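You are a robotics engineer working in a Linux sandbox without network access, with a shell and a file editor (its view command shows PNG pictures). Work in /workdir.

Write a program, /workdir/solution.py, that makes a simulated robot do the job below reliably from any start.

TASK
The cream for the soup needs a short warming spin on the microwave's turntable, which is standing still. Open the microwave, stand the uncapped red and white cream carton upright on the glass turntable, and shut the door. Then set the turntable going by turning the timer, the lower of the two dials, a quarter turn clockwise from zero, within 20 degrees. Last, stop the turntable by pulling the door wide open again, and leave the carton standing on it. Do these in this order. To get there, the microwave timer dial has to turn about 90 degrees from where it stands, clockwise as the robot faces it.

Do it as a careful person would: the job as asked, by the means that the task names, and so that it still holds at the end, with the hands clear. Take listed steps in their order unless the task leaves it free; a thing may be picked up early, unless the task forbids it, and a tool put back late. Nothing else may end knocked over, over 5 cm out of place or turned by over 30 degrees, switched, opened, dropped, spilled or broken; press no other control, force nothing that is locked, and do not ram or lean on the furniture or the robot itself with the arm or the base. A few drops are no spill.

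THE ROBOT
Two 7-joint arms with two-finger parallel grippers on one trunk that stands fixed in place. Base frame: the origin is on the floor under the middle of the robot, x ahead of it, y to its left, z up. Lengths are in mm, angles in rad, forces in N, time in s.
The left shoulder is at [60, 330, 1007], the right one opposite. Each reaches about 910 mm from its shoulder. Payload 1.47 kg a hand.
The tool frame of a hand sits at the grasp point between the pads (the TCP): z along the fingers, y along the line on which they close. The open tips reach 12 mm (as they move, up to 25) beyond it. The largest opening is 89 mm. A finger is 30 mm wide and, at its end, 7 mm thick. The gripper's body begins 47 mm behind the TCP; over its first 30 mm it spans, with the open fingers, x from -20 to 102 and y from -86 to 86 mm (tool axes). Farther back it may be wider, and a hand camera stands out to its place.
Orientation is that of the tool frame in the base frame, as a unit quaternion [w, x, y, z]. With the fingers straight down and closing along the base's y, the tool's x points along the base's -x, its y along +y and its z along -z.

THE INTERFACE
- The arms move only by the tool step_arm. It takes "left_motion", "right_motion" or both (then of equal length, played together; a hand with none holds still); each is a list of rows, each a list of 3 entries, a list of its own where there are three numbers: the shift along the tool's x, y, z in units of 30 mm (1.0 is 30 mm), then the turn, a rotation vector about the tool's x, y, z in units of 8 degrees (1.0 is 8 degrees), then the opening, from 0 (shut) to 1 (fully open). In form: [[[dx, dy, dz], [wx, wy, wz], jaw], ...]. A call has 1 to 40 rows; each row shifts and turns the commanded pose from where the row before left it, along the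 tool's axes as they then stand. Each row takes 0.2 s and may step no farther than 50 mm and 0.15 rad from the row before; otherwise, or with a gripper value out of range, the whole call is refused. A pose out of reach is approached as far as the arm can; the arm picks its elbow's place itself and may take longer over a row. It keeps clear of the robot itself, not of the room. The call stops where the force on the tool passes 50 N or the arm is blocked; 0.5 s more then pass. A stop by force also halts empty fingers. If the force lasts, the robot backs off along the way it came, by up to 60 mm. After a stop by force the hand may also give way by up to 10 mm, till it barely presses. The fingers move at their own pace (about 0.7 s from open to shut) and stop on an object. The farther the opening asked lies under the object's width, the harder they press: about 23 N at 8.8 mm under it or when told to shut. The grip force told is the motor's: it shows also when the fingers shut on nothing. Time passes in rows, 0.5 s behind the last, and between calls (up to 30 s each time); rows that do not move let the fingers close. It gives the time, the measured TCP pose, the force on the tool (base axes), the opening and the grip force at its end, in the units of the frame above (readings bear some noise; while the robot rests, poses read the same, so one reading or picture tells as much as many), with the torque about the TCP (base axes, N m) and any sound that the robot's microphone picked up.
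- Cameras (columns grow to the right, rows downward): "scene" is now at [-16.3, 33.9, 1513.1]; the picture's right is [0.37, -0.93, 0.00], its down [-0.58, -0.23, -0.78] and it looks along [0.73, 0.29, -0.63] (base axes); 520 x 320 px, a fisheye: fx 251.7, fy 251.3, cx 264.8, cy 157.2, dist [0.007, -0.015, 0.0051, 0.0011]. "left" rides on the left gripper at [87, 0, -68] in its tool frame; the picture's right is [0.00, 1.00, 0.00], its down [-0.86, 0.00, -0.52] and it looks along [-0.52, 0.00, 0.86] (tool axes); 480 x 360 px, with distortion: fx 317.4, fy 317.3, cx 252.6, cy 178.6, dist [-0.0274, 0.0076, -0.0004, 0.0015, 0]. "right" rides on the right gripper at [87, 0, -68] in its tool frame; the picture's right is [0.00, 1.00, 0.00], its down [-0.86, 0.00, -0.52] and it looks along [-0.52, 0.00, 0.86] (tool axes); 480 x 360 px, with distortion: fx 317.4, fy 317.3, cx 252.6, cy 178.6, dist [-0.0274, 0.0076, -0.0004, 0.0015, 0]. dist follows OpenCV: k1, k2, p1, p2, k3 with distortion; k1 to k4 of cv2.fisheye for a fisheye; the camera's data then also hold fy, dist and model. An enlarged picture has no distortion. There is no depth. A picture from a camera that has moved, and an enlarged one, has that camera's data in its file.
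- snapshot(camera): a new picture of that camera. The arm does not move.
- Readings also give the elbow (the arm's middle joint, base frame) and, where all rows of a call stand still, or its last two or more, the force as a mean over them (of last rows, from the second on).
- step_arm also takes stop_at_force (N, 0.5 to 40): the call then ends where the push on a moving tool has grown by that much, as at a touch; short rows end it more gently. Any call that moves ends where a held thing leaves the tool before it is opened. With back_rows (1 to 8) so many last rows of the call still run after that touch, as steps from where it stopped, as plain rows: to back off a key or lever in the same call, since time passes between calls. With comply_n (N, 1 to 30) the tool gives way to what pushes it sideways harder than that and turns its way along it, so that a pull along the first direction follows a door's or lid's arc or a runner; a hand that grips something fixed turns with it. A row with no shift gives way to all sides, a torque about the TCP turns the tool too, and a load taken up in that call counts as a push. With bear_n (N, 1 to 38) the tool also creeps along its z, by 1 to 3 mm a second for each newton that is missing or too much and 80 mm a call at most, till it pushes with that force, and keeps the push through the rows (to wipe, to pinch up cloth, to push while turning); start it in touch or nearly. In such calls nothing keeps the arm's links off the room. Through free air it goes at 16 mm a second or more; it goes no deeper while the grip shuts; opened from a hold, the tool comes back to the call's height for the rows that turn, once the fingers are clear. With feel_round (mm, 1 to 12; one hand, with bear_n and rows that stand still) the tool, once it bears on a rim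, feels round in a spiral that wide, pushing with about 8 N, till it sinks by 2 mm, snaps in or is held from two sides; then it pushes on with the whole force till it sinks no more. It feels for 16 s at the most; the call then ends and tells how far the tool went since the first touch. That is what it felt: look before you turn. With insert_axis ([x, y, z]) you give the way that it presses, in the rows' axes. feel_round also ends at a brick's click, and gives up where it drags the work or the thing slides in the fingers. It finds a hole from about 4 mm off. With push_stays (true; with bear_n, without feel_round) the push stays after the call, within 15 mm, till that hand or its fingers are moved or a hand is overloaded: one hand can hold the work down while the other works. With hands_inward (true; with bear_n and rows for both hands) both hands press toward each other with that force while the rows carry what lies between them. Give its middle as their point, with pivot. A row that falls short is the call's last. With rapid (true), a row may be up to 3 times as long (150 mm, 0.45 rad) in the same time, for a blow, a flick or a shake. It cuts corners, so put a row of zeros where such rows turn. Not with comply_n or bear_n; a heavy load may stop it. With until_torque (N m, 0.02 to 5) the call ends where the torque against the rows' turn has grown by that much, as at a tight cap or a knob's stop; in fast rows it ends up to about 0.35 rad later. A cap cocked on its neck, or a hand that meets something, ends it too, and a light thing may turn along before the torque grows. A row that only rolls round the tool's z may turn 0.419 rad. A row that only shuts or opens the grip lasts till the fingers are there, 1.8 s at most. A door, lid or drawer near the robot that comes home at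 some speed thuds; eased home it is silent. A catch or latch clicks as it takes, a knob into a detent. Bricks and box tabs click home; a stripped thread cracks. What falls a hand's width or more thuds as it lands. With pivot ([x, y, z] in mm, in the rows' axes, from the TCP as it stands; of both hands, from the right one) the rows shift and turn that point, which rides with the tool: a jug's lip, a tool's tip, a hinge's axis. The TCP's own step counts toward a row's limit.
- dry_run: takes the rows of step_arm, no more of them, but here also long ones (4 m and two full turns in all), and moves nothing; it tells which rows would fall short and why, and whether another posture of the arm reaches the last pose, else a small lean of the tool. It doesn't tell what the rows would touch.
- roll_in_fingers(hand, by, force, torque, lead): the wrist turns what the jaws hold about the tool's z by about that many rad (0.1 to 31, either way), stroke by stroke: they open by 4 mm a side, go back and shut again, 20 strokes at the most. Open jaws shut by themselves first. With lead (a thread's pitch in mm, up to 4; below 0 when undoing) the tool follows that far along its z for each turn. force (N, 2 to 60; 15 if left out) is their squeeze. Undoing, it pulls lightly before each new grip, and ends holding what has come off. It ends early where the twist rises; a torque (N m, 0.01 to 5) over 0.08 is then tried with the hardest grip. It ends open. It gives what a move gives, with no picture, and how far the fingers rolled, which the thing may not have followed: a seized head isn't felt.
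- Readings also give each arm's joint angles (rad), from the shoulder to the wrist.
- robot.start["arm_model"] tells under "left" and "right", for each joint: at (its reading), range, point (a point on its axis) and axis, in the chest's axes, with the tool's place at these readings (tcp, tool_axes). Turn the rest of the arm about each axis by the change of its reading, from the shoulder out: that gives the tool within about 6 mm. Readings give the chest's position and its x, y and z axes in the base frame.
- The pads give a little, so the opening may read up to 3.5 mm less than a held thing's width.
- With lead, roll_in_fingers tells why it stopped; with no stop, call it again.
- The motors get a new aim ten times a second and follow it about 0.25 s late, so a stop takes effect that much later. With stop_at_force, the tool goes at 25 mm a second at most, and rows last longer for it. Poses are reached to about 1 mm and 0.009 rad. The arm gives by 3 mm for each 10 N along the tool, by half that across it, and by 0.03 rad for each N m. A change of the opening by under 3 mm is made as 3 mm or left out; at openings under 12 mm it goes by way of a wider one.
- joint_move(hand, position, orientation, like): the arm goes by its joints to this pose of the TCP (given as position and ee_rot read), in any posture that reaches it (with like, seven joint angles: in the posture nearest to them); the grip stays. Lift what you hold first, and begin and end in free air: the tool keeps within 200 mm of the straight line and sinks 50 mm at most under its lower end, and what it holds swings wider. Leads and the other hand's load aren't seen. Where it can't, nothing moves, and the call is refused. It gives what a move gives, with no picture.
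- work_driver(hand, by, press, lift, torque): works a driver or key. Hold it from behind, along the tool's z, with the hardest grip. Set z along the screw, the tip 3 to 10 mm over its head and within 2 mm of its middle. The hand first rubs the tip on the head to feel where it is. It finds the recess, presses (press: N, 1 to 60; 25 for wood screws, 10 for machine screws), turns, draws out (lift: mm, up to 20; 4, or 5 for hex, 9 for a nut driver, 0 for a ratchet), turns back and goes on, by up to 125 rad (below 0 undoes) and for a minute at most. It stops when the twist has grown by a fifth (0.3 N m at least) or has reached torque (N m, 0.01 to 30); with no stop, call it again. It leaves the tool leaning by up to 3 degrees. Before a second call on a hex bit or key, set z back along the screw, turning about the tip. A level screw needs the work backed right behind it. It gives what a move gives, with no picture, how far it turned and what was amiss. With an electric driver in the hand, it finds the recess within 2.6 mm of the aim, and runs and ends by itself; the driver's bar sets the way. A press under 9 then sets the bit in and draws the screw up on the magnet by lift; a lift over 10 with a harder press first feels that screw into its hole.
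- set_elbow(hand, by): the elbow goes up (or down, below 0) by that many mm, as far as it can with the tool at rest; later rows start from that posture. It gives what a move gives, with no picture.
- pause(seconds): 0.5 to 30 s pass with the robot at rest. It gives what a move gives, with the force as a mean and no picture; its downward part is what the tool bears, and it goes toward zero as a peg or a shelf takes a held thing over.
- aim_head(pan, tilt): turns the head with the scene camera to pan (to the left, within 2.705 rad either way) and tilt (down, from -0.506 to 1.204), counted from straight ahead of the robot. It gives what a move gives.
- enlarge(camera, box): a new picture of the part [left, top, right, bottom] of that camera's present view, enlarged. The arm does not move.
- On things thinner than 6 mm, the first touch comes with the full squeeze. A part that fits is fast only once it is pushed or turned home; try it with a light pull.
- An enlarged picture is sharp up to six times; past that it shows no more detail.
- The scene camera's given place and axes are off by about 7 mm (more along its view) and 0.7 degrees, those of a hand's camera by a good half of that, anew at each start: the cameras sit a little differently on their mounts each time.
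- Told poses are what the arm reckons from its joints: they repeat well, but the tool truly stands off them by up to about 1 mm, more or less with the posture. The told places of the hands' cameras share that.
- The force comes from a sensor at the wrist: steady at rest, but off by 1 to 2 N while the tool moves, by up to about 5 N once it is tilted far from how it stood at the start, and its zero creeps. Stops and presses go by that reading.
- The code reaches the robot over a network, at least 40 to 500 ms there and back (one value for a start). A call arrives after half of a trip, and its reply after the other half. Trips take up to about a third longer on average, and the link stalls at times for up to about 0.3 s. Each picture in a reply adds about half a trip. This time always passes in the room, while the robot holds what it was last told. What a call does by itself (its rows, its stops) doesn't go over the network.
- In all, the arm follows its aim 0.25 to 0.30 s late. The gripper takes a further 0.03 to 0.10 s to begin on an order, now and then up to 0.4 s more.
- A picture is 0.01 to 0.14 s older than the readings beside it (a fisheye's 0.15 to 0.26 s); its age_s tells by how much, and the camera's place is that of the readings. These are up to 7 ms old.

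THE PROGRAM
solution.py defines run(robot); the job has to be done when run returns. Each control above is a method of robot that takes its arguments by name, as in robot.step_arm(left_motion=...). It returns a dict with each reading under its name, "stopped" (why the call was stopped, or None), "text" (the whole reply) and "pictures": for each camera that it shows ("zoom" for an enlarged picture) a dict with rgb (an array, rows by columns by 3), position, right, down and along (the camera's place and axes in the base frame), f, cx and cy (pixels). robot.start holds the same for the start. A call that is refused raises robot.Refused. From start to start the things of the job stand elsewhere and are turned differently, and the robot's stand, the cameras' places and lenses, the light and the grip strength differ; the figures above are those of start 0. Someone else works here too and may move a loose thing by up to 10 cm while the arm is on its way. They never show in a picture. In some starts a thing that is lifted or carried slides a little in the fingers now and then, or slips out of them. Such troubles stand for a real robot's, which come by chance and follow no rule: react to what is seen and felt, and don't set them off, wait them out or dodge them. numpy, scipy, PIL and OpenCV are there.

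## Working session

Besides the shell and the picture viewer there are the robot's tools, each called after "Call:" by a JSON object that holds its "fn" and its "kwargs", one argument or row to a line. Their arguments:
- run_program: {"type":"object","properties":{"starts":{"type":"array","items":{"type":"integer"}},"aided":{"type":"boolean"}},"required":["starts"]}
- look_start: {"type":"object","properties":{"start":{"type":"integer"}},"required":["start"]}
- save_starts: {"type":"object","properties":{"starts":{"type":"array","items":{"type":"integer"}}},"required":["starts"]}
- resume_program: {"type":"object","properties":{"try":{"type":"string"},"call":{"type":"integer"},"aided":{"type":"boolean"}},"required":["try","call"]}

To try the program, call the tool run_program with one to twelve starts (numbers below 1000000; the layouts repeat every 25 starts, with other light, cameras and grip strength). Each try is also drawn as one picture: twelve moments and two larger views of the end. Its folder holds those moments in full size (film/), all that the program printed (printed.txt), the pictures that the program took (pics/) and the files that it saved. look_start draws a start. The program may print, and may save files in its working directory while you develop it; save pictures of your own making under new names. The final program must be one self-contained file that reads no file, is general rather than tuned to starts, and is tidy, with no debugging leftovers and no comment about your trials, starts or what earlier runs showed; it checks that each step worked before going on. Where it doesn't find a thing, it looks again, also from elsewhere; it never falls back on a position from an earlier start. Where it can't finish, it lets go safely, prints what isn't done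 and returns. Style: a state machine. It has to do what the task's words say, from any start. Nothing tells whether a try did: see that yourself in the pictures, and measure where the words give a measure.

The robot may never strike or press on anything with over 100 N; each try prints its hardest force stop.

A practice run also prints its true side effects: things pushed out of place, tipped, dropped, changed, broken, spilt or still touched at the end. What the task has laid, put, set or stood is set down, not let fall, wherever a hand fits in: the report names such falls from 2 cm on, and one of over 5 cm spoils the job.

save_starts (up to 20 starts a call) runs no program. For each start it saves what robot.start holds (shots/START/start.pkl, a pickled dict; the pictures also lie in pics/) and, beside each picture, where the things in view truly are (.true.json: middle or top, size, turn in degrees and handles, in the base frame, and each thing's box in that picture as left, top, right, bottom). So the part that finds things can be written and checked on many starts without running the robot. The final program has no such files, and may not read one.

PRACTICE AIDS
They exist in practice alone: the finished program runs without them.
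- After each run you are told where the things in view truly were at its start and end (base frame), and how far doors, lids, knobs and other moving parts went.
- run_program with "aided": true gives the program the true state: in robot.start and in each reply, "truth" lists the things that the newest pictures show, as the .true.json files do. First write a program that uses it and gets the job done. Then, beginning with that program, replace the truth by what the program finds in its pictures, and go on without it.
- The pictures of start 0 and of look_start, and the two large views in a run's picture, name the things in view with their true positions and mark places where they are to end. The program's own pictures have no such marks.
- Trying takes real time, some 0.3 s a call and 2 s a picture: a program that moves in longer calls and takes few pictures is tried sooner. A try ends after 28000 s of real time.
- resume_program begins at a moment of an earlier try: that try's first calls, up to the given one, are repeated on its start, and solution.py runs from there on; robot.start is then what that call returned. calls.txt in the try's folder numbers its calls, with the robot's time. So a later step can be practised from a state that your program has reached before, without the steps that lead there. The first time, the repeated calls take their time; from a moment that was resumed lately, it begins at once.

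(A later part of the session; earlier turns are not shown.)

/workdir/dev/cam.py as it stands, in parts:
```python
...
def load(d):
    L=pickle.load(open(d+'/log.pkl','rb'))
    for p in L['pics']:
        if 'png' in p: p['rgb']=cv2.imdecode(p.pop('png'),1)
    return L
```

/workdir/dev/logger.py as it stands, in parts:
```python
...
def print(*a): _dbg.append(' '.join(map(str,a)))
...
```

```bash
cd /workdir; cat dev/p2_plan.py
```

```text
# ---------------------------------------------------------------- paths and their planning

@dataclass
class Leg:
    """A stretch of a tool path in the oven frame, for n variants: (n, steps, 3) and (n, steps, 3, 3)."""
    position: np.ndarray
    axes: np.ndarray
    gap: float
    touches: str = None
    door: np.ndarray = None
    carton: tuple = None
    carries: bool = False

    def poses(self, oven):
        """The first variant's poses in the base frame."""
        return list(zip(oven.outer(self.position[0]), oven.axes @ self.axes[0]))


def between(start, end, steps):
    """Values from start to end, both included, along a new second axis."""
    start, end = np.broadcast_arrays(start, end)
    return np.linspace(start, end, steps + 1, axis=1)


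def square_to(yaw, faces):
    """The yaw nearest to the given one that meets a face of the carton squarely (any, if faces is None)."""
    return yaw if faces is None else yaw + wrap(faces - yaw, np.pi / 2)


def slide(start, end, yaw, pitch, steps, gap, end_yaw=None, roll=0.0, **details):
    """A straight leg, along which the tool may turn about the vertical."""
    yaws = between(yaw, yaw if end_yaw is None else end_yaw, steps)
    axes = aim(yaws, pitch[:, None], np.asarray(roll)[..., None])
    return Leg(between(start, end, steps), axes, gap, **details)


def haul(start, end, yaw, end_yaw, pitch, steps, height):
    """A straight leg with the carton upright in the fingers, gripped at a height over its foot."""
    leg = slide(start, end, yaw, pitch, steps, 2 * CARTON_HALF, end_yaw, touches="carton", carries=True)
    leg.carton = leg.position - np.reshape(height, (-1, 1, 1)) * UP, between(yaw, end_yaw, steps)
    return leg


class Path:
    """A family of tool paths. A choice of values between low and high picks one variant."""
    low = high = None

    def legs(self, choice):
        raise NotImplementedError

    def cost(self, choice):
        """How much each variant is disliked, apart from its margins."""
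        return np.zeros(len(choice))

    def settle(self, choice):
        """Replace values that legs() would round by the rounded ones."""


class ViewPath(Path):
    """Show the hand's camera the whole front of the oven, from two places."""
    # bearing of the camera, its dip, its distance, camera below, change of the bearing
    low = np.array([-25 * DEG, 15 * DEG, 340, -1, -1])
    high = np.array([25 * DEG, 42 * DEG, 430, 1, 1])
    TARGET, CAMERA, LEAN = np.array([0, -225, 140]), np.array([87, 0, -68]), 31.3 * DEG

    def legs(self, choice):
        bearing, dip, away, below, side = choice.T[..., None]
        bearing = bearing + np.sign(side) * np.linspace(-14, 14, 4) * DEG
        axes = aim(bearing, dip + np.sign(below) * self.LEAN, np.pi * (below > 0))
        camera = self.TARGET - away[..., None] * aim(bearing, dip)[..., 2]
        return {"pass": Leg(camera - axes @ self.CAMERA, axes, FULL_GAP)}

    def cost(self, choice):
        return 0.5 * np.abs(choice[:, 0]) + 0.5 * (choice[:, 1] - 15 * DEG) + (choice[:, 2] - 340) / 600


class DoorPath(Path):
    """Take the bar handle, swing the door open while the bar swivels between the pads, let go."""
    GAP, BACK = 44.0, 65.0
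    # pitch, camera below, height of the grip, swivel when shut, its bulge half way, swivel when open
    low = np.array([0, -1, 122, -55 * DEG, -35 * DEG, -55 * DEG])
    high = np.array([75 * DEG, 1, 165, 60 * DEG, 35 * DEG, 100 * DEG])

    def __init__(self, opening):
        self.opening = opening

    def grip(self, choice, angles):
        pitch, below, height, shut, bulge, wide = choice.T[..., None]
        part = angles / self.opening
        yaw = shut + (wide - shut) * part + 4 * bulge * part * (1 - part) - angles
        axes = aim(yaw, pitch, np.pi * (below > 0))
        return rotate(turn(2, -angles), BAR) + height[..., None] * UP - 2 * axes[..., 2], axes, yaw

    def legs(self, choice):
        angles = np.linspace(0, self.opening, 13)
        position, axes, yaw = self.grip(choice, angles)
        pitch, roll = choice[:, 0], np.pi * (choice[:, 1] > 0)
        shut, wide = position[:, 0], position[:, -1]
        return {"reach": slide(shut - self.BACK * heading(yaw[:, 0]), shut, yaw[:, 0], pitch, 2, self.GAP,
                               roll=roll, touches="handle", door=np.zeros(3)),
                "swing": Leg(position, axes, 12, "handle", angles),
                "leave": slide(wide, wide - self.BACK * heading(yaw[:, -1]), yaw[:, -1], pitch, 2, self.GAP,
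                               roll=roll, touches="handle", door=np.full(3, self.opening))}

    def cost(self, choice):
        return 0.15 * (np.abs(choice[:, 5] - choice[:, 3]) + 2 * np.abs(choice[:, 4]) + np.abs(choice[:, 3]))


class ShiftPath(Path):
    """Carry the carton low over the counter to a spot, and leave it there turned as wanted."""
    HEIGHT, LIFT, LANE = CARTON_TOP - 24, 16.0, -160.0
    # yaw at the grip, pitch, turn on the way, share of that turn at the two bends
    low = np.array([-180 * DEG, 25 * DEG, -150 * DEG, 0, 0])
    high = np.array([180 * DEG, 110 * DEG, 150 * DEG, 0.6, 0.6])

    def __init__(self, carton, spot, yaw=None):
        self.carton, self.spot, self.yaw = carton, spot, yaw

    def yaws(self, choice):
        start = square_to(choice[:, 0], self.carton.yaw)
        return start, square_to(start + choice[:, 2], self.yaw)

    def settle(self, choice):
        start, end = self.yaws(choice)
        choice[:, 0], choice[:, 2] = start, end - start

    def legs(self, choice):
        first, last = self.yaws(choice)
        pitch, ones = choice[:, 1], np.ones((len(choice), 1))
        start, end = (ones * [at[0], at[1], self.HEIGHT] for at in (self.carton.at, self.spot))
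        back = [110 * UP * np.sin(pitch)[:, None] - 95 * heading(yaw) * np.cos(pitch)[:, None]
                + 30 * UP * np.cos(pitch)[:, None] for yaw in (first, last)]
        bends = [start + self.LIFT * UP, ones * [self.LANE, min(start[0, 1], max(70, start[0, 1] - 90)), 0],
                 ones * [self.LANE, (start[0, 1] + 3 * end[0, 1]) / 4, 0], end + self.LIFT * UP]
        for bend in bends:
            bend[:, 2] = self.HEIGHT + self.LIFT
        yaws = [first, first + (last - first) * choice[:, 3] / 2, last - (last - first) * choice[:, 4] / 2, last]
        legs = {"reach": slide(start + back[0], start, first, pitch, 3, FULL_GAP, touches="carton")}
        for i, steps in enumerate((4, 8, 4)):
            legs[f"carry {i}"] = haul(bends[i], bends[i + 1], yaws[i], yaws[i + 1], pitch, steps, self.HEIGHT)
        parked = between(end - self.HEIGHT * UP, end - self.HEIGHT * UP, 3), between(last, last, 3)
        legs["leave"] = slide(end, end + back[1], last, pitch, 3, FULL_GAP, touches="carton", carton=parked)
        return legs

    def cost(self, choice):
        first, last = self.yaws(choice)
        return 0.08 * np.abs(last - first) + 0.2 * np.abs(choice[:, 1] - 60 * DEG)


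class LoadPath(Path):
    """Take the carton from its side with a level hand and stand it on the turntable."""
    HEIGHT, LIFT = 54.0, 16.0
    # yaw at the grip, pitch, the place and yaw before the oven, y and yaw in its mouth, x and yaw inside
    low = np.array([-100 * DEG, -2 * DEG, -170, -290, -60 * DEG, -235, -40 * DEG, PLATE[0] - 30, -30 * DEG])
    high = np.array([130 * DEG, 6 * DEG, -50, -130, 90 * DEG, -125, 65 * DEG, PLATE[0], 35 * DEG])

    def __init__(self, spot, yaw=None):
        self.spot, self.yaw = spot, yaw

    def grip_yaw(self, choice):
        return square_to(choice[:, 0], self.yaw)

    def settle(self, choice):
        choice[:, 0] = self.grip_yaw(choice)

    def legs(self, choice):
        _, pitch, front_x, front_y, front_yaw, mouth_y, mouth_yaw, inside_x, inside_yaw = choice.T
        yaw, low = self.grip_yaw(choice), self.HEIGHT + self.LIFT
        high = CEILING - 11 - (94 * np.cos(pitch) + 84 * np.sin(pitch) + 20)
        start = np.ones((len(choice), 1)) * [self.spot[0], self.spot[1], self.HEIGHT]
        near = start - 62 * heading(yaw) + 10 * UP
        front, mouth = vec(front_x, front_y, low), vec(-22, mouth_y, high)
        inside, down = vec(inside_x, PLATE[1], high), vec(inside_x, PLATE[1], PLATE[2] + self.HEIGHT)
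        stands = [(between(at, at, 3) - self.HEIGHT * UP, between(turned, turned, 3))
                  for at, turned in ((start, yaw), (down, inside_yaw))]
        clear = down - 62 * heading(inside_yaw)
        out = vec(-40, mouth_y, down[:, 2])
        return {"descend": slide(near - 40 * heading(yaw) + 95 * UP, near, yaw, pitch, 3, FULL_GAP,
                                 carton=stands[0]),
                "reach": slide(near, start, yaw, pitch, 3, FULL_GAP, touches="carton", carton=stands[0]),
                "carry 0": haul(start + self.LIFT * UP, front, yaw, front_yaw, pitch, 6, self.HEIGHT),
                "carry 1": haul(front, mouth, front_yaw, mouth_yaw, pitch, 4, self.HEIGHT),
                "enter": haul(mouth, inside, mouth_yaw, inside_yaw, pitch, 6, self.HEIGHT),
                "leave": slide(down, clear, inside_yaw, pitch, 3, 78, touches="carton", carton=stands[1]),
                "exit": slide(clear, out, inside_yaw, pitch, 3, 20, mouth_yaw, carton=stands[1])}

    def cost(self, choice):
        turned = np.abs(np.diff([self.grip_yaw(choice), choice[:, 4], choice[:, 6], choice[:, 8]], axis=0))
        return 0.08 * turned.sum(0) + (PLATE[0] - choice[:, 7]) / 200 + 2 * np.abs(choice[:, 1])


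class DialPath(Path):
    """Take the timer by its round body and turn it clockwise about its own axis."""
    GAP, BACK, TURN = 66.0, 60.0, 95 * DEG
    # roll about the dial's axis at the grip, tilt of the tool about the line on which the fingers close
    low = np.array([-180 * DEG, -50 * DEG])
    high = np.array([180 * DEG, 50 * DEG])

    def grip(self, choice, angles):
        roll, tilt = choice.T[..., None]
        axes = turn(0, roll + angles) @ aim(0.0, tilt)
        reach = 21 * np.cos(tilt) + 15 * np.abs(np.sin(tilt))
        centre = TIMER + vec(-7 - reach + 8 * np.cos(tilt), 0, 0)
        return centre - 8 * axes[..., 2], axes

    def legs(self, choice):
        position, axes = self.grip(choice, np.linspace(0, self.TURN, 9))
        back = np.array([-self.BACK, 0, 0])
        return {"reach": Leg(between(position[:, 0] + back, position[:, 0], 2), axes[:, [0] * 3], self.GAP, "dials"),
                "turn": Leg(position, axes, 42, "dials"),
                "leave": Leg(between(position[:, -1], position[:, -1] + back, 2), axes[:, [-1] * 3], self.GAP, "dials")}

    def cost(self, choice):
        return 0.5 * np.abs(choice[:, 1])


@dataclass
class Plan:
    """A variant of a path for one arm, with the postures at its two ends."""
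    arm: Arm
    path: Path
    choice: np.ndarray
    first: np.ndarray
    last: np.ndarray
    margin: float
    score: float

    @property
    def hand(self):
        return self.arm.hand

    def legs(self):
        return self.path.legs(self.choice[None])


def follow(arm, room, legs, q, floor):
    """Least margin of each variant along its legs, and the last posture; those under floor drop out."""
    least, q, alive = np.full(len(q), 1.4), q.copy(), np.arange(len(q))
    for leg in legs.values():
        for step in range(leg.position.shape[1]):
            if not len(alive):
                return least, q
            moved, miss, deft = arm.solve(q[alive], room.oven.outer(leg.position[alive, step]),
                                          room.oven.axes @ leg.axes[alive, step], 3)
            carton = leg.carton and (leg.carton[0][alive, step], leg.carton[1][alive, step])
            margin = room.margin(arm, moved, leg.gap, None if leg.door is None else leg.door[step],
                                 carton, leg.touches, leg.carries)
            margin = np.minimum(margin, np.where(miss < 0.01, (deft - 0.05) / 0.1, -9))
            least[alive], q[alive] = np.minimum(least[alive], margin), moved
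            alive = alive[least[alive] > floor]
    return least, q


def search(arm, room, path, near, rng, effort=1, around=None):
    """Sample variants and postures, then refine the best. Returns a Plan, or None."""
    span, count = path.high - path.low, 3000 * effort
    choice = rng.uniform(path.low, path.high, (count, len(span)))
    q = rng.uniform(arm.low + 0.3, arm.high - 0.3, (count, 7))
    q[:count // 6] = near + rng.normal(0, 0.4, (count // 6, 7))
    if around is not None:
        choice, q = around.choice[None], around.first[None]
    best = None
    for spread in (0, 0.15, 0.1, 0.06, 0.03):
        if spread:
            parent = rng.integers(len(choice), size=500 * effort)
            noise = rng.normal(0, spread, (len(parent), len(span))) * (rng.random((len(parent), len(span))) < 0.6)
            choice = np.r_[choice, np.clip(choice[parent] + noise * span, path.low, path.high)]
            q = np.r_[q, q[parent] + rng.normal(0, 2.5 * spread, (len(parent), 7))]
        path.settle(choice)
        legs = path.legs(choice)
        start = next(iter(legs.values()))
        q, miss, _ = arm.solve(q, room.oven.outer(start.position[:, 0]), room.oven.axes @ start.axes[:, 0],
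                               6 if spread else 16, inset=0.15)
        choice, q = choice[miss < 0.01], q[miss < 0.01]
        if not len(q):
            return best
        floor = -2.5 if best is None else min(best.margin - 0.5, 0.5)
        margin, last = follow(arm, room, path.legs(choice), q, floor)
        score = np.where(margin > floor, np.minimum(margin, 0.7 + 0.3 * margin), -20 + margin)
        score -= 0.5 * path.cost(choice) + 0.012 * np.abs(q - near).sum(1)
        order = np.argsort(-score)[:40 if spread > 0.1 or not spread else 12]
        top = order[0]
        if margin[top] <= floor:
            return best
        best = Plan(arm, path, choice[top], q[top], last[top], margin[top], score[top])
        order = order[margin[order] > floor]
        choice, q = choice[order], q[order]
    return best


def route(arm, room, start, goal, gap, rng):
    """Postures that lead from start to goal by straight joint moves clear of the room, or None."""
    ends = room.margin(arm, np.array([start, goal]), gap)

    def clear(a, b):
        q = np.linspace(a, b, int(np.abs(b - a).max() / 0.04) + 2)
        wanted = np.full(len(q), 3.0)
        for end, margin in zip((start, goal), ends):
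            wanted = np.minimum(wanted, margin - 0.2 + 4 * np.abs(q - end).max(1))
        found = room.margins(arm, q, gap)
        limits = {"joints": 0.4, "itself": 0.6, "trunk": 1.0, "other arm": 1.0}
        return all((found[kind] >= np.minimum(wanted, limits.get(kind, 1.8))).all() for kind in found)

    def grow(tree, target):
        nodes, parents = tree
        index = int(np.argmin(np.linalg.norm(np.array(nodes) - target, axis=1)))
        while True:
            way = target - nodes[index]
            last = np.abs(way).max() <= 0.4
            new = target if last else nodes[index] + way * 0.4 / np.abs(way).max()
            if not clear(nodes[index], new):
                return index, False
            nodes.append(new)
            parents.append(index)
            index = len(nodes) - 1
            if last:
                return index, True

    def branch(tree, index):
        return [tree[0][index]] + (branch(tree, tree[1][index]) if index else [])

    if clear(start, goal):
        return [start, goal]
    trees, ways = (([start], [0]), ([goal], [0])), []
    for attempt in range(1500):
        side = attempt % 2
        middle = start + (goal - start) * rng.random()
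        sample = np.clip(middle + rng.normal(0, rng.choice([0.4, 0.8, 1.6]), 7), arm.low + 0.15, arm.high - 0.15)
        here, _ = grow(trees[side], sample)
        there, met = grow(trees[1 - side], trees[side][0][here])
        if met:
            way = branch(trees[side], here)[::-1] + branch(trees[1 - side], there)[1:]
            way, short = way[::-1] if side else way, [start]
            while len(way) > 1:
                far = next((i for i in range(len(way) - 1, 1, -1) if clear(way[0], way[i])), 1)
                short.append(way[far])
                way = way[far:]
            ways.append(short)
            trees = ([start], [0]), ([goal], [0])
        if len(ways) == 3 or ways and attempt > 300:
            break
    return min(ways, key=lambda w: np.abs(np.diff(w, axis=0)).max(1).sum() + 0.5 * len(w), default=None)
```

```bash
cd /workdir; cat dev/p4_rig.py dev/p3_stub.py
```

```text
# ---------------------------------------------------------------- the robot

class Trouble(Exception):
    """A step did not work out."""


class Rig:
    """The robot's controls, with its latest readings and the pose that each hand was last told."""

    def __init__(self, robot):
        self.robot, self.now = robot, robot.start
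        self.arms = {hand: Arm(robot.start, hand) for hand in HANDS}
        self.told = {hand: self.pose(hand) for hand in HANDS}
        self.jaw = {hand: min(1.0, self.gap(hand) / FULL_GAP) for hand in HANDS}

    def pose(self, hand):
        w, x, y, z = self.now[hand + "_ee_rot"]
        return np.array(self.now[hand + "_position"]), Rotation.from_quat([x, y, z, w]).as_matrix()

    def joints(self, hand):
        return np.array(self.now[hand + "_joint angles"])

    def gap(self, hand):
        return self.now[hand + "_finger_gap"]

    def force(self, hand):
        return np.array(self.now[hand + "_ft_force"])

    def balls(self, hand):
        return self.arms[hand].balls(self.joints(hand), self.gap(hand))[0]

    def call(self, control, **arguments):
        try:
            reply = getattr(self.robot, control)(**arguments)
        except self.robot.Refused as refusal:
            raise Trouble(f"{control} was refused: {refusal}") from refusal
        if "left_position" in reply:
            self.now = reply
        return reply

    def rows(self, hand, poses, stride, swing):
        """Rows from the told pose through the given ones, at most stride mm and swing rad each."""
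        (position, axes), rows = self.told[hand], []
        for to_position, to_axes in poses:
            shift, spin = to_position - position, to_rotvec(axes.T @ to_axes)
            count = int(np.ceil(max(np.linalg.norm(shift) / stride, np.linalg.norm(spin) / swing) - 1e-3))
            for _ in range(count):
                rows.append([(axes.T @ shift / count / 30).tolist(), (spin / count / (8 * DEG)).tolist(),
                             self.jaw[hand]])
                position, axes = position + shift / count, axes @ from_rotvec(spin / count)
        return rows

    def reaches(self, hand, poses):
        rows = self.rows(hand, poses, 500, 1.5)[:40]
        return f"{hand} hand would fall short" not in self.call("dry_run", **{hand + "_motion": rows})

    def move(self, hand, poses, stride=30.0, swing=0.11, gap=None, touch=None, slack=8.0):
        """Go through the poses. With touch (N), stop at that force and tell whether it came."""
        if gap is not None:
            self.jaw[hand] = min(1.0, gap / FULL_GAP)
        rows = self.rows(hand, poses, stride, swing)
        options = {} if touch is None else {"stop_at_force": touch}
        for first in range(0, len(rows), 40):
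            stopped = self.call("step_arm", **{hand + "_motion": rows[first:first + 40]}, **options)["stopped"]
            if stopped:
                self.told[hand] = self.pose(hand)
                if touch is not None and "as much as was asked" in stopped:
                    return True
                raise Trouble(stopped)
        self.told[hand] = poses[-1]
        position, axes = self.pose(hand)
        if (np.linalg.norm(position - poses[-1][0]) > slack
                or np.linalg.norm(to_rotvec(axes.T @ poses[-1][1])) > 0.01 * slack):
            self.told[hand] = position, axes
            raise Trouble(f"the {hand} hand fell short of its pose")
        return False

    def shift(self, hand, by, **options):
        position, axes = self.told[hand]
        return self.move(hand, [(position + by, axes)], **options)

    def grip(self, hand, gap):
        """Drive the fingers to a gap and tell where they stopped."""
        self.jaw[hand] = min(1.0, gap / FULL_GAP)
        self.call("step_arm", **{hand + "_motion": [[[0, 0, 0], [0, 0, 0], self.jaw[hand]]]})
        return self.gap(hand)

    def swing_joints(self, hand, start, goal):
        """A straight joint move, in pieces over which the tool stays near a straight line."""
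        positions, axes = self.arms[hand].tool(np.linspace(start, goal, 13))
        astray = np.linalg.norm(positions - np.linspace(positions[0], positions[-1], 13), axis=1).max()
        sinks = min(positions[0, 2], positions[-1, 2]) - positions[:, 2].min()
        if astray > 130 or sinks > 30 or np.abs(goal - start).max() > 2.6:
            self.swing_joints(hand, start, (start + goal) / 2)
            self.swing_joints(hand, (start + goal) / 2, goal)
            return
        x, y, z, w = Rotation.from_matrix(axes[-1]).as_quat().tolist()
        reply = self.call("joint_move", hand=hand, position=positions[-1].tolist(), orientation=[w, x, y, z],
                          like=goal.tolist())
        self.told[hand] = self.pose(hand)
        if reply["stopped"] or np.abs(self.joints(hand) - goal).max() > 0.3:
            raise Trouble(reply["stopped"] or f"the {hand} arm took another posture")

    def snapshot(self, camera):
        return self.call("snapshot", camera=camera)["pictures"][camera]

    def enlarge(self, camera, box):
        return self.call("enlarge", camera=camera, box=[int(side) for side in box])["pictures"]["zoom"]

import pickle
def project(picture, points):
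    d = np.asarray(points, float) - picture["position"]
    x, y, z = d @ picture["right"], d @ picture["down"], d @ picture["along"]
    k = picture.get("dist")
    if picture.get("model") == "fisheye":
        r = np.hypot(x, y) + 1e-9
        t = np.arctan2(r, z)
        scale = t * np.polyval([k[3], k[2], k[1], k[0], 1], t * t) / r
        u, v = x * scale, y * scale
    else:
        z = np.maximum(z, 1e-3)
        u, v = x / z, y / z
        if k is not None:
            r2 = np.minimum(u * u + v * v, 4)
            scale = np.polyval([k[4], k[1], k[0], 1], r2)
            u, v = (u * scale + 2 * k[2] * u * v + k[3] * (r2 + 2 * u * u),
                    v * scale + k[2] * (r2 + 2 * v * v) + 2 * k[3] * u * v)
    return np.stack([picture["cx"] + picture["f"] * u, picture["cy"] + picture.get("fy", picture["f"]) * v], -1)

class Eyes:
    def __init__(self, rig): self.rig=rig; self.T={t['name']:t for t in rig.robot.start['truth']}; self.oven=None
    def upd(self):
        for t in LOG['pics'][-1]['truth']: self.T[t['name']]=t
    def shot(self,cam,pts=None,tag=''):
        p=self.rig.snapshot(cam); LOG['pics'][-1]['tag']=tag; self.upd()
        if pts is not None:
            uv=project(p,pts); h,w=p['rgb'].shape[:2]; lo=np.clip(uv.min(0),0,[w-20,h-20]); hi=np.clip(uv.max(0),lo+20,[w,h])
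            self.rig.enlarge(cam,[*lo,*hi]); LOG['pics'][-1]['tag']=tag+' zoom'; self.upd()
    def face(self,pt):
        d=pt-[-50,0,1520]; self.rig.call('aim_head',pan=float(np.arctan2(d[1],d[0])),tilt=float(np.arctan2(-d[2],np.hypot(*d[:2]))))
    def corners(self,c,h): return np.array([[x,y,z] for x in(-1,1) for y in(-1,1) for z in(-1,1)])*h+c
    def find_oven(self):
        self.rig.call('aim_head',pan=0.,tilt=.6); self.shot('scene',tag='survey')
        ax=self.T['microwave timer dial']['axis']; self.oven=Place(np.array(self.T['microwave door']['pivot'][:2]+[910.]),np.arctan2(ax[1],ax[0]))
        self.face(self.oven.outer([0,-100,100])); self.shot('scene',self.oven.outer(self.corners([0,-227,140],[10,260,160])),'oven')
    def measure_oven(self,hand,door,tag): self.shot(hand,tag=tag)
    def truec(self):
        c=self.T['light cream carton']; print('   carton',c['centre'],c['yaw'],c['tilt']); return Place(np.array(c['centre'][:2]+[910.]),c['yaw']*DEG).seen_from(self.oven)
    def find_carton(self):
        self.shot('scene',self.oven.outer(self.corners(self.truec().at+[0,0,80],[60,60,70])),'carton'); return self.truec()
    def see_carton(self,hand,near,tag):
        self.shot(hand,tag=tag); return self.truec()
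    def door_angle(self):
        self.shot('scene',self.oven.outer(self.corners([-150,-150,140],[200,230,140])),'door'); return self.T['microwave door']['now']*DEG
    def dial_angle(self,hand):
        self.shot(hand,self.oven.outer(self.corners(TIMER+[-15,0,0],[15,40,40])),'dial'); return self.T['microwave timer dial']['now']*DEG
```

```bash
cd /workdir; cat dev/p5_job.py dev/logger.py dev/build.sh dev/cam.py dev/mont.py
```

```text
# ---------------------------------------------------------------- the job

REST = np.array([1.03, -0.83, -0.47, 1.37, -0.56, 2.46, -2.19])
SPOTS = np.array([[-175.0, -365, 0], [-135, -385, 0], [-185, -410, 0], [-110, -420, 0]])
OPENINGS = (92 * DEG, 86 * DEG)
GOOD, USABLE = 0.85, 0.3


class Job:
    def __init__(self, robot):
        self.rig = Rig(robot)
        self.eyes = Eyes(self.rig)
        self.rng = np.random.default_rng(0)
        self.door = 0.0
        self.carton = None
        self.door_plan = self.load_plan = None

    def room(self, hand, resting=True):
        other = HANDS[hand == "left"]
        balls = self.rig.arms[other].balls(REST, FULL_GAP)[0] if resting else self.rig.balls(other)
        return Room(self.eyes.oven, self.door, self.carton, balls)

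    def plan(self, path, hands, **changes):
        best = None
        for effort in (1, 2):
            for hand in hands:
                room = self.room(hand)
                vars(room).update(changes)
                plan = search(self.rig.arms[hand], room, path, self.rig.joints(hand), self.rng, effort)
                if plan and (best is None or plan.score > best.score):
                    best = plan
                if best and best.margin > GOOD:
                    break
            if best and best.margin > GOOD:
                break
        print('  plan', type(path).__name__, best and (best.hand, round(best.margin, 2), np.round(best.choice, 2)))
        return best if best and best.margin > USABLE else None

    def travel(self, hand, goal):
        for _ in range(3):
            start = self.rig.joints(hand)
            if np.abs(goal - start).max() < 0.05:
                return
            way = route(self.rig.arms[hand], self.room(hand, resting=False), start, goal, self.rig.gap(hand), self.rng)
            print('  travel', hand, way and len(way), self.rig.now['clock'])
            try:
                for a, b in zip(way or [], (way or [])[1:]):
                    self.rig.swing_joints(hand, a, b)
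                if way:
                    return
            except Trouble as trouble:
                print(f"  {trouble}")
        raise Trouble(f"the {hand} arm found no free way")

    def rest(self, hands=HANDS):
        for hand in hands:
            if np.abs(self.rig.joints(hand) - REST).max() > 0.2:
                self.travel(hand, REST)

    def begin(self, plan, gap, backwards=False):
        if plan is None:
            raise Trouble("no clear path was found")
        self.rest([HANDS[plan.hand == "left"]])
        self.travel(plan.hand, plan.last if backwards else plan.first)
        self.rig.grip(plan.hand, gap)
        poses = [pose for leg in plan.legs().values() for pose in leg.poses(self.eyes.oven)]
        if not self.rig.reaches(plan.hand, poses[::-1] if backwards else poses):
            print('  DRY RUN SHORT')
        return plan.hand

    def poses(self, plan, *names):
        legs = plan.legs()
        return [pose for name in names for pose in legs[name].poses(self.eyes.oven)]

    def report(self, hand, what):
        n = self.rig.now
        print('  ', what, 'gap', n[hand + '_finger_gap'], 'F', n[hand + '_ft_force'], 'T', n[hand + '_wrist_torque'],
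              'z', n[hand + '_position'][2], n['clock'], n['text'].split('head pan')[1].split('\n')[1:])

    def find_oven(self):
        for hand in HANDS:
            self.rig.shift(hand, max(0, 1270 - self.rig.pose(hand)[0][2]) * UP)
        self.rest()
        self.eyes.find_oven()
        self.carton = self.eyes.find_carton()
        return self.measure_oven

    def measure_oven(self):
        plan = self.plan(ViewPath(), ("right", "left"))
        hand = self.begin(plan, FULL_GAP)
        self.eyes.measure_oven(hand, 0, 'view')
        self.rig.move(hand, self.poses(plan, "pass"), stride=45)
        self.eyes.measure_oven(hand, 0, 'view')
        return self.shift_carton

    def shift_carton(self):
        for spot in SPOTS:
            self.load_plan = self.plan(LoadPath(spot), ("right",), door=OPENINGS[0], carton=None)
            if self.load_plan is None:
                continue
            plan = self.plan(ShiftPath(self.carton, spot, self.load_plan.choice[0]), HANDS)
            if plan:
                break
        hand = self.begin(plan, FULL_GAP)
        for k in (0, 1, 2):
            self.rig.move(hand, [self.poses(plan, "reach")[k]])
            seen = self.eyes.see_carton(hand, self.carton, f'shift{k}')
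            moved = np.linalg.norm(seen.at - self.carton.at)
            self.carton = plan.path.carton = seen
            if moved > 10:
                print('  MOVED', moved)
                self.rig.move(hand, [(self.rig.told[hand][0] + 40 * k * UP, self.rig.told[hand][1])])
                return self.shift_carton
        self.rig.move(hand, self.poses(plan, "reach")[-1:], stride=20)
        self.rig.grip(hand, 0)
        self.report(hand, 'grip')
        self.eyes.see_carton(hand, self.carton, 'held')
        self.rig.move(hand, self.poses(plan, "carry 0")[:1], stride=8)
        self.report(hand, 'lift')
        for i in range(3):
            self.rig.move(hand, self.poses(plan, f"carry {i}"), stride=20, swing=0.08)
            self.report(hand, 'carry')
            self.eyes.see_carton(hand, self.carton, 'held')
        self.rig.shift(hand, -(ShiftPath.LIFT + 4) * UP, stride=2.5, touch=4)
        self.report(hand, 'down')
        self.rig.grip(hand, FULL_GAP)
        self.rig.move(hand, self.poses(plan, "leave")[1:])
        self.carton = self.eyes.see_carton(hand, self.carton, 'left')
        return self.open_door

    def pull_door(self):
        if self.door_plan is None:
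            self.door_plan = self.plan(DoorPath(OPENINGS[0]), HANDS)
        plan = self.door_plan
        hand = self.begin(plan, DoorPath.GAP)
        self.eyes.measure_oven(hand, 0, 'prehandle')
        self.rig.move(hand, self.poses(plan, "reach"), stride=20)
        self.rig.grip(hand, 0)
        self.report(hand, 'grip')
        swing = self.poses(plan, "swing")
        for part, stride in ((swing[:2], 10), (swing[2:7], 22), (swing[7:], 22)):
            self.rig.move(hand, part, stride=stride, slack=20)
            self.report(hand, 'swing')
        self.rig.grip(hand, DoorPath.GAP)
        self.rig.move(hand, self.poses(plan, "leave"))
        self.door = plan.path.opening
        self.eyes.measure_oven(hand, self.door, 'posthandle')
        self.rest()
        print('  door', self.eyes.door_angle() / DEG)

    def open_door(self):
        self.pull_door()
        return self.load_carton

    def load_carton(self):
        self.carton = self.eyes.find_carton()
        plan = self.load_plan
        plan.path = LoadPath(self.carton.at, self.carton.yaw)
        better = search(plan.arm, self.room(plan.hand), plan.path, plan.first, self.rng, around=plan)
        print('  replan', better and better.margin)
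        plan = better if better and better.margin > 0.6 else self.plan(plan.path, ("right", "left"))
        hand = self.begin(plan, FULL_GAP)
        for k in (0, 2, 3):
            self.rig.move(hand, [self.poses(plan, "descend")[k]])
            seen = self.eyes.see_carton(hand, self.carton, f'load{k}')
            moved = np.linalg.norm(seen.at - self.carton.at)
            self.carton, plan.path = seen, LoadPath(seen.at, seen.yaw)
            if moved > 10:
                print('  MOVED', moved)
                return self.load_carton
        self.rig.move(hand, self.poses(plan, "reach"), stride=15)
        self.rig.grip(hand, 0)
        self.report(hand, 'grip')
        self.eyes.see_carton(hand, self.carton, 'side held')
        self.rig.move(hand, self.poses(plan, "carry 0")[:1], stride=8)
        self.report(hand, 'lift')
        for name in ("carry 0", "carry 1", "enter"):
            self.rig.move(hand, self.poses(plan, name), stride=18, swing=0.08)
            self.report(hand, name)
            self.eyes.see_carton(hand, self.carton, 'side held')
        down = self.poses(plan, "leave")[0]
        self.rig.move(hand, [(down[0] - 5 * UP, down[1])], stride=2.5, touch=4)
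        self.report(hand, 'down')
        self.rig.grip(hand, 78)
        self.rig.move(hand, self.poses(plan, "leave")[1:], stride=15)
        self.eyes.see_carton(hand, self.carton, 'placed')
        self.rig.move(hand, self.poses(plan, "exit"), stride=25, gap=20)
        self.carton = self.eyes.see_carton(hand, self.carton, 'out')
        self.carton.at[2] = PLATE[2]
        self.rest()
        self.eyes.find_carton()
        return self.shut_door

    def shut_door(self):
        plan = self.door_plan
        hand = self.begin(plan, DoorPath.GAP, backwards=True)
        self.rig.move(hand, self.poses(plan, "leave")[::-1], stride=20)
        self.rig.grip(hand, 0)
        self.report(hand, 'grip')
        swing = self.poses(plan, "swing")[::-1]
        for part in (swing[:6], swing[6:-1]):
            self.rig.move(hand, part, stride=22, slack=20)
            self.report(hand, 'swing')
        home = swing[-1][0] + 4 * heading(self.eyes.oven.yaw), swing[-1][1]
        self.rig.move(hand, [home], stride=4, touch=15, slack=20)
        self.report(hand, 'home')
        self.rig.grip(hand, DoorPath.GAP)
        self.rig.move(hand, self.poses(plan, "reach")[::-1][1:])
        self.door = 0.0
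        self.eyes.measure_oven(hand, 0, 'shut')
        self.rest()
        print('  door', self.eyes.door_angle() / DEG)
        return self.set_timer

    def set_timer(self):
        plan = self.plan(DialPath(), ("right", "left"))
        hand = self.begin(plan, DialPath.GAP)
        self.eyes.measure_oven(hand, 0, 'predial')
        print('  dial', self.eyes.dial_angle(hand) / DEG)
        self.rig.move(hand, self.poses(plan, "reach"), stride=15)
        self.report(hand, 'at dial')
        self.rig.grip(hand, 0)
        self.report(hand, 'grip')
        self.rig.move(hand, self.poses(plan, "turn"), swing=0.11)
        self.report(hand, 'turned')
        self.rig.grip(hand, DialPath.GAP)
        self.rig.move(hand, self.poses(plan, "leave"))
        print('  dial', self.eyes.dial_angle(hand) / DEG)
        return self.reopen_door

    def reopen_door(self):
        self.pull_door()
        self.eyes.find_carton()
        print('  dial', self.eyes.dial_angle('scene') / DEG)
        return None


def run(robot):
    job = Job(robot)
    state = job.find_oven
    while state:
        print(state.__name__, job.rig.now['clock'])
        state = state()

import pickle
LOG={'log':[],'pics':[]}
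_call=Rig.call
def _logged(self,control,**kw):
    try: r=_call(self,control,**kw)
    except Trouble as e:
        LOG['log'].append((control+' REFUSED',kw,{k:v for k,v in self.now.items() if k!='pictures'})); raise
    if control in('snapshot','enlarge'):
        p=dict(next(iter(r['pictures'].values()))); p.update(cam=kw['camera'],tag=LOG.get('state','')+(' zoom' if control=='enlarge' else ''),state={k:v for k,v in self.now.items() if k not in('pictures','truth')},truth=r.get('truth'),box=kw.get('box')); LOG['pics'].append(p)
    elif 'left_position' in r: LOG['log'].append((control,kw,{k:v for k,v in r.items() if k!='pictures'}))
    return r
Rig.call=_logged
_run=run
def run(robot):
    LOG['start']={k:v for k,v in robot.start.items() if k!='pictures'}
    try: _run(robot)
    finally:
        for p in LOG['pics']: p['png']=cv2.imencode('.png',p.pop('rgb'))[1]
        pickle.dump(LOG,open('log.pkl','wb'))
import builtins, traceback
_dbg=[]
def print(*a): _dbg.append(' '.join(map(str,a)))
_run2=run
def run(robot):
    try: _run2(robot)
    except BaseException:
        _dbg.append(traceback.format_exc()); builtins.print('CRASH',_dbg[-1][-200:])
    finally: open('debug.txt','w').write('\n'.join(_dbg)+'\n')
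#!/bin/bash
# build.sh stub|dev|final
cd /workdir/dev
case $1 in
stub) cat p1_geom.py p2_plan.py p3_stub.py p4_rig.py p5_job.py logger.py;;
dev) cat p1_geom.py p2_plan.py p4_rig.py p3_eyes.py p5_job.py logger.py;;
final) cat p1_geom.py p2_plan.py p4_rig.py p3_eyes.py p5_job.py;;
esac > ../solution.py
import numpy as np, cv2, pickle
from PIL import Image
def project(p,X):
    d=np.asarray(X,float)-p['position']; x=d@p['right']; y=d@p['down']; z=d@p['along']
    m=p.get('model')
    if m=='fisheye':
        r=np.hypot(x,y)+1e-9; t=np.arctan2(r,z); k=p['dist']; t2=t*t
        s=t*(1+t2*(k[0]+t2*(k[1]+t2*(k[2]+t2*k[3]))))/r; u,v=x*s,y*s
    else:
        u,v=x/z,y/z
        if m=='radial':
            k=p['dist']; r2=u*u+v*v; s=1+r2*(k[0]+r2*(k[1]+r2*k[4]))
            u,v=u*s+2*k[2]*u*v+k[3]*(r2+2*u*u),v*s+k[2]*(r2+2*v*v)+2*k[3]*u*v
    return np.stack([p['cx']+p['f']*u,p['cy']+p.get('fy',p['f'])*v],-1)
def ray(p,u,v):
    x=(u-p['cx'])/p['f']; y=(v-p['cy'])/p.get('fy',p['f'])
    if p.get('model')=='radial':
        x,y=cv2.undistortPoints(np.array([[[x,y]]],float),np.eye(3),np.array(p['dist'],float))[0,0]
    d=p['along']+x*p['right']+y*p['down']; return d/np.linalg.norm(d)
def tri(obs):
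    A=np.zeros((3,3)); b=np.zeros(3)
    for p,u,v in obs:
        d=ray(p,u,v); M=np.eye(3)-np.outer(d,d); A+=M; b+=M@p['position']
    X=np.linalg.solve(A,b); return X,[np.round(project(p,X)-[u,v],1) for p,u,v in obs]
def rect(p,o,eu,ev,w,h,s=1):
    U,V=np.meshgrid(np.arange(int(w*s))/s,np.arange(int(h*s))/s)
    uv=project(p,np.array(o)+U[...,None]*np.array(eu)+V[...,None]*np.array(ev)).astype(np.float32)
    return cv2.remap(p['rgb'],uv[...,0],uv[...,1],cv2.INTER_CUBIC)
def load(d):
    L=pickle.load(open(d+'/log.pkl','rb'))
    for p in L['pics']:
        if 'png' in p: p['rgb']=cv2.imdecode(p.pop('png'),1)
    return L
import sys,pickle,numpy as np
from PIL import Image, ImageDraw
def mont(ims,cols=3,out='/workdir/m.png',labels=None):
    w=max(i.shape[1] for i in ims); h=max(i.shape[0] for i in ims); rows=(len(ims)+cols-1)//cols
    W=Image.new('RGB',(w*cols,h*rows)); d=ImageDraw.Draw(W)
    for k,i in enumerate(ims):
        W.paste(Image.fromarray(i),(w*(k%cols),h*(k//cols))); d.text((w*(k%cols)+3,h*(k//cols)+3),str(labels[k] if labels else k),fill=(255,255,0))
    W.save(out)
if __name__=='__main__':
    from cam import load; L=load(sys.argv[1]); idx=[int(a) for a in sys.argv[2:]] or range(len(L['pics']))
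    mont([L['pics'][i]['rgb'] for i in idx],labels=[f"{i} {L['pics'][i].get('tag','')}" for i in idx],cols=3 if len(idx)>4 else 2 if len(idx)>1 else 1)
```

```bash
cd /workdir; python3 dev/mont.py runs/008_start11 0 1 2 3 4 5 6 7 8; cp m.png m1.png; python3 dev/mont.py runs/008_start11 9 10 11 14 15 16 17 18 19; cp m.png m2.png; python3 - <<'E'
import sys; sys.path.insert(0,'dev')
from cam import *
L=load('runs/008_start11')
for i,p in enumerate(L['pics']): print(i,p['cam'],p['tag'],p['rgb'].shape,p.get('model'),round(p['f'],1),p.get('age_s'))
print(L['pics'][1]['truth'])
print(L['pics'][1].keys())
E
```

```text
0 scene survey (320, 520, 3) fisheye 251.7 0.189
1 scene oven (320, 520, 3) fisheye 251.7 0.191
2 scene oven zoom (520, 520, 3) None 664.1 0.194
3 scene carton (320, 520, 3) fisheye 251.7 0.188
4 scene carton zoom (520, 520, 3) None 1715.5 0.182
5 right view (360, 480, 3) radial 317.4 0.023
6 right view (360, 480, 3) radial 317.4 0.026
7 right shift0 (360, 480, 3) radial 317.4 0.042
8 right shift1 (360, 480, 3) radial 317.4 0.047
9 right shift2 (360, 480, 3) radial 317.4 0.039
10 right held (360, 480, 3) radial 317.4 0.032
11 right held (360, 480, 3) radial 317.4 0.036
12 right held (360, 480, 3) radial 317.4 0.044
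13 right held (360, 480, 3) radial 317.4 0.04
14 right left (360, 480, 3) radial 317.4 0.042
15 right prehandle (360, 480, 3) radial 317.4 0.018
16 right posthandle (360, 480, 3) radial 317.4 0.04
17 scene door (320, 520, 3) fisheye 251.7 0.198
18 scene door zoom (520, 520, 3) None 445.1 0.202
19 scene carton (320, 520, 3) fisheye 251.7 0.196
20 scene carton zoom (520, 520, 3) None 1692.5 0.18
21 right load0 (360, 480, 3) radial 317.4 0.033
22 right load2 (360, 480, 3) radial 317.4 0.035
23 right load3 (360, 480, 3) radial 317.4 0.017
24 right side held (360, 480, 3) radial 317.4 0.021
25 right side held (360, 480, 3) radial 317.4 0.044
26 right side held (360, 480, 3) radial 317.4 0.031
27 right side held (360, 480, 3) radial 317.4 0.047
28 right placed (360, 480, 3) radial 317.4 0.046
29 right out (360, 480, 3) radial 317.4 0.021
30 scene carton (320, 520, 3) fisheye 251.7 0.199
31 scene carton zoom (520, 520, 3) None 1939.8 0.203
32 right shut (360, 480, 3) radial 317.4 0.029
33 scene door (320, 520, 3) fisheye 251.7 0.185
34 scene door zoom (520, 520, 3) None 445.1 0.202
35 right predial (360, 480, 3) radial 317.4 0.033
36 right dial (360, 480, 3) radial 317.4 0.033
37 right dial zoom (358, 480, 3) None 727.1 0.047
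38 right dial (360, 480, 3) radial 317.4 0.028
39 right dial zoom (358, 480, 3) None 674.7 0.041
40 right prehandle (360, 480, 3) radial 317.4 0.047
41 right posthandle (360, 480, 3) radial 317.4 0.031
42 scene door (320, 520, 3) fisheye 251.7 0.186
43 scene door zoom (520, 520, 3) None 445.1 0.199
44 scene carton (320, 520, 3) fisheye 251.7 0.203
45 scene carton zoom (520, 520, 3) None 1939.8 0.21
46 scene dial (320, 520, 3) fisheye 251.7 0.181
47 scene dial zoom (520, 520, 3) None 1939.8 0.185
[{'name': 'microwave door', 'centre': [461.0, -481.0, 1051.0], 'handles': [[322.0, -547.0, 1051.0]], 'moves': 'turns', 'axis': [0.0, 0.0, -1.0], 'pivot': [573.0, -349.0, 1045.0], 'now': 0.0, 'shut_open': [0.0, 100.0]}, {'name': 'light cream carton', 'centre': [614.0, -110.0, 976.0], 'size': [57.0, 57.0, 133.0], 'yaw': -1.0, 'tilt': 0, 'foot_top_z': [910.0, 1043.0]}, {'name': 'microwave timer dial', 'centre': [279.0, -624.0, 1007.0], 'handles': [[279.0, -624.0, 1007.0]], 'moves': 'turns', 'axis': [0.71, -0.71, 0.0], 'pivot': [289.0, -633.0, 1007.0], 'now': 0.0, 'shut_open': [0.0, 300.0]}, {'name': 'microwave power dial', 'centre': [279.0, -624.0, 1104.0], 'handles': [[279.0, -624.0, 1104.0]], 'moves': 'turns', 'axis': [0.71, -0.71, 0.0], 'pivot': [289.0, -633.0, 1104.0], 'now': 180.0, 'shut_open': [0.0, 180.0]}]
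dict_keys(['position', 'right', 'down', 'along', 'f', 'cx', 'cy', 'fy', 'dist', 'model', 'age_s', 'cam', 'tag', 'state', 'truth', 'box', 'rgb'])
```

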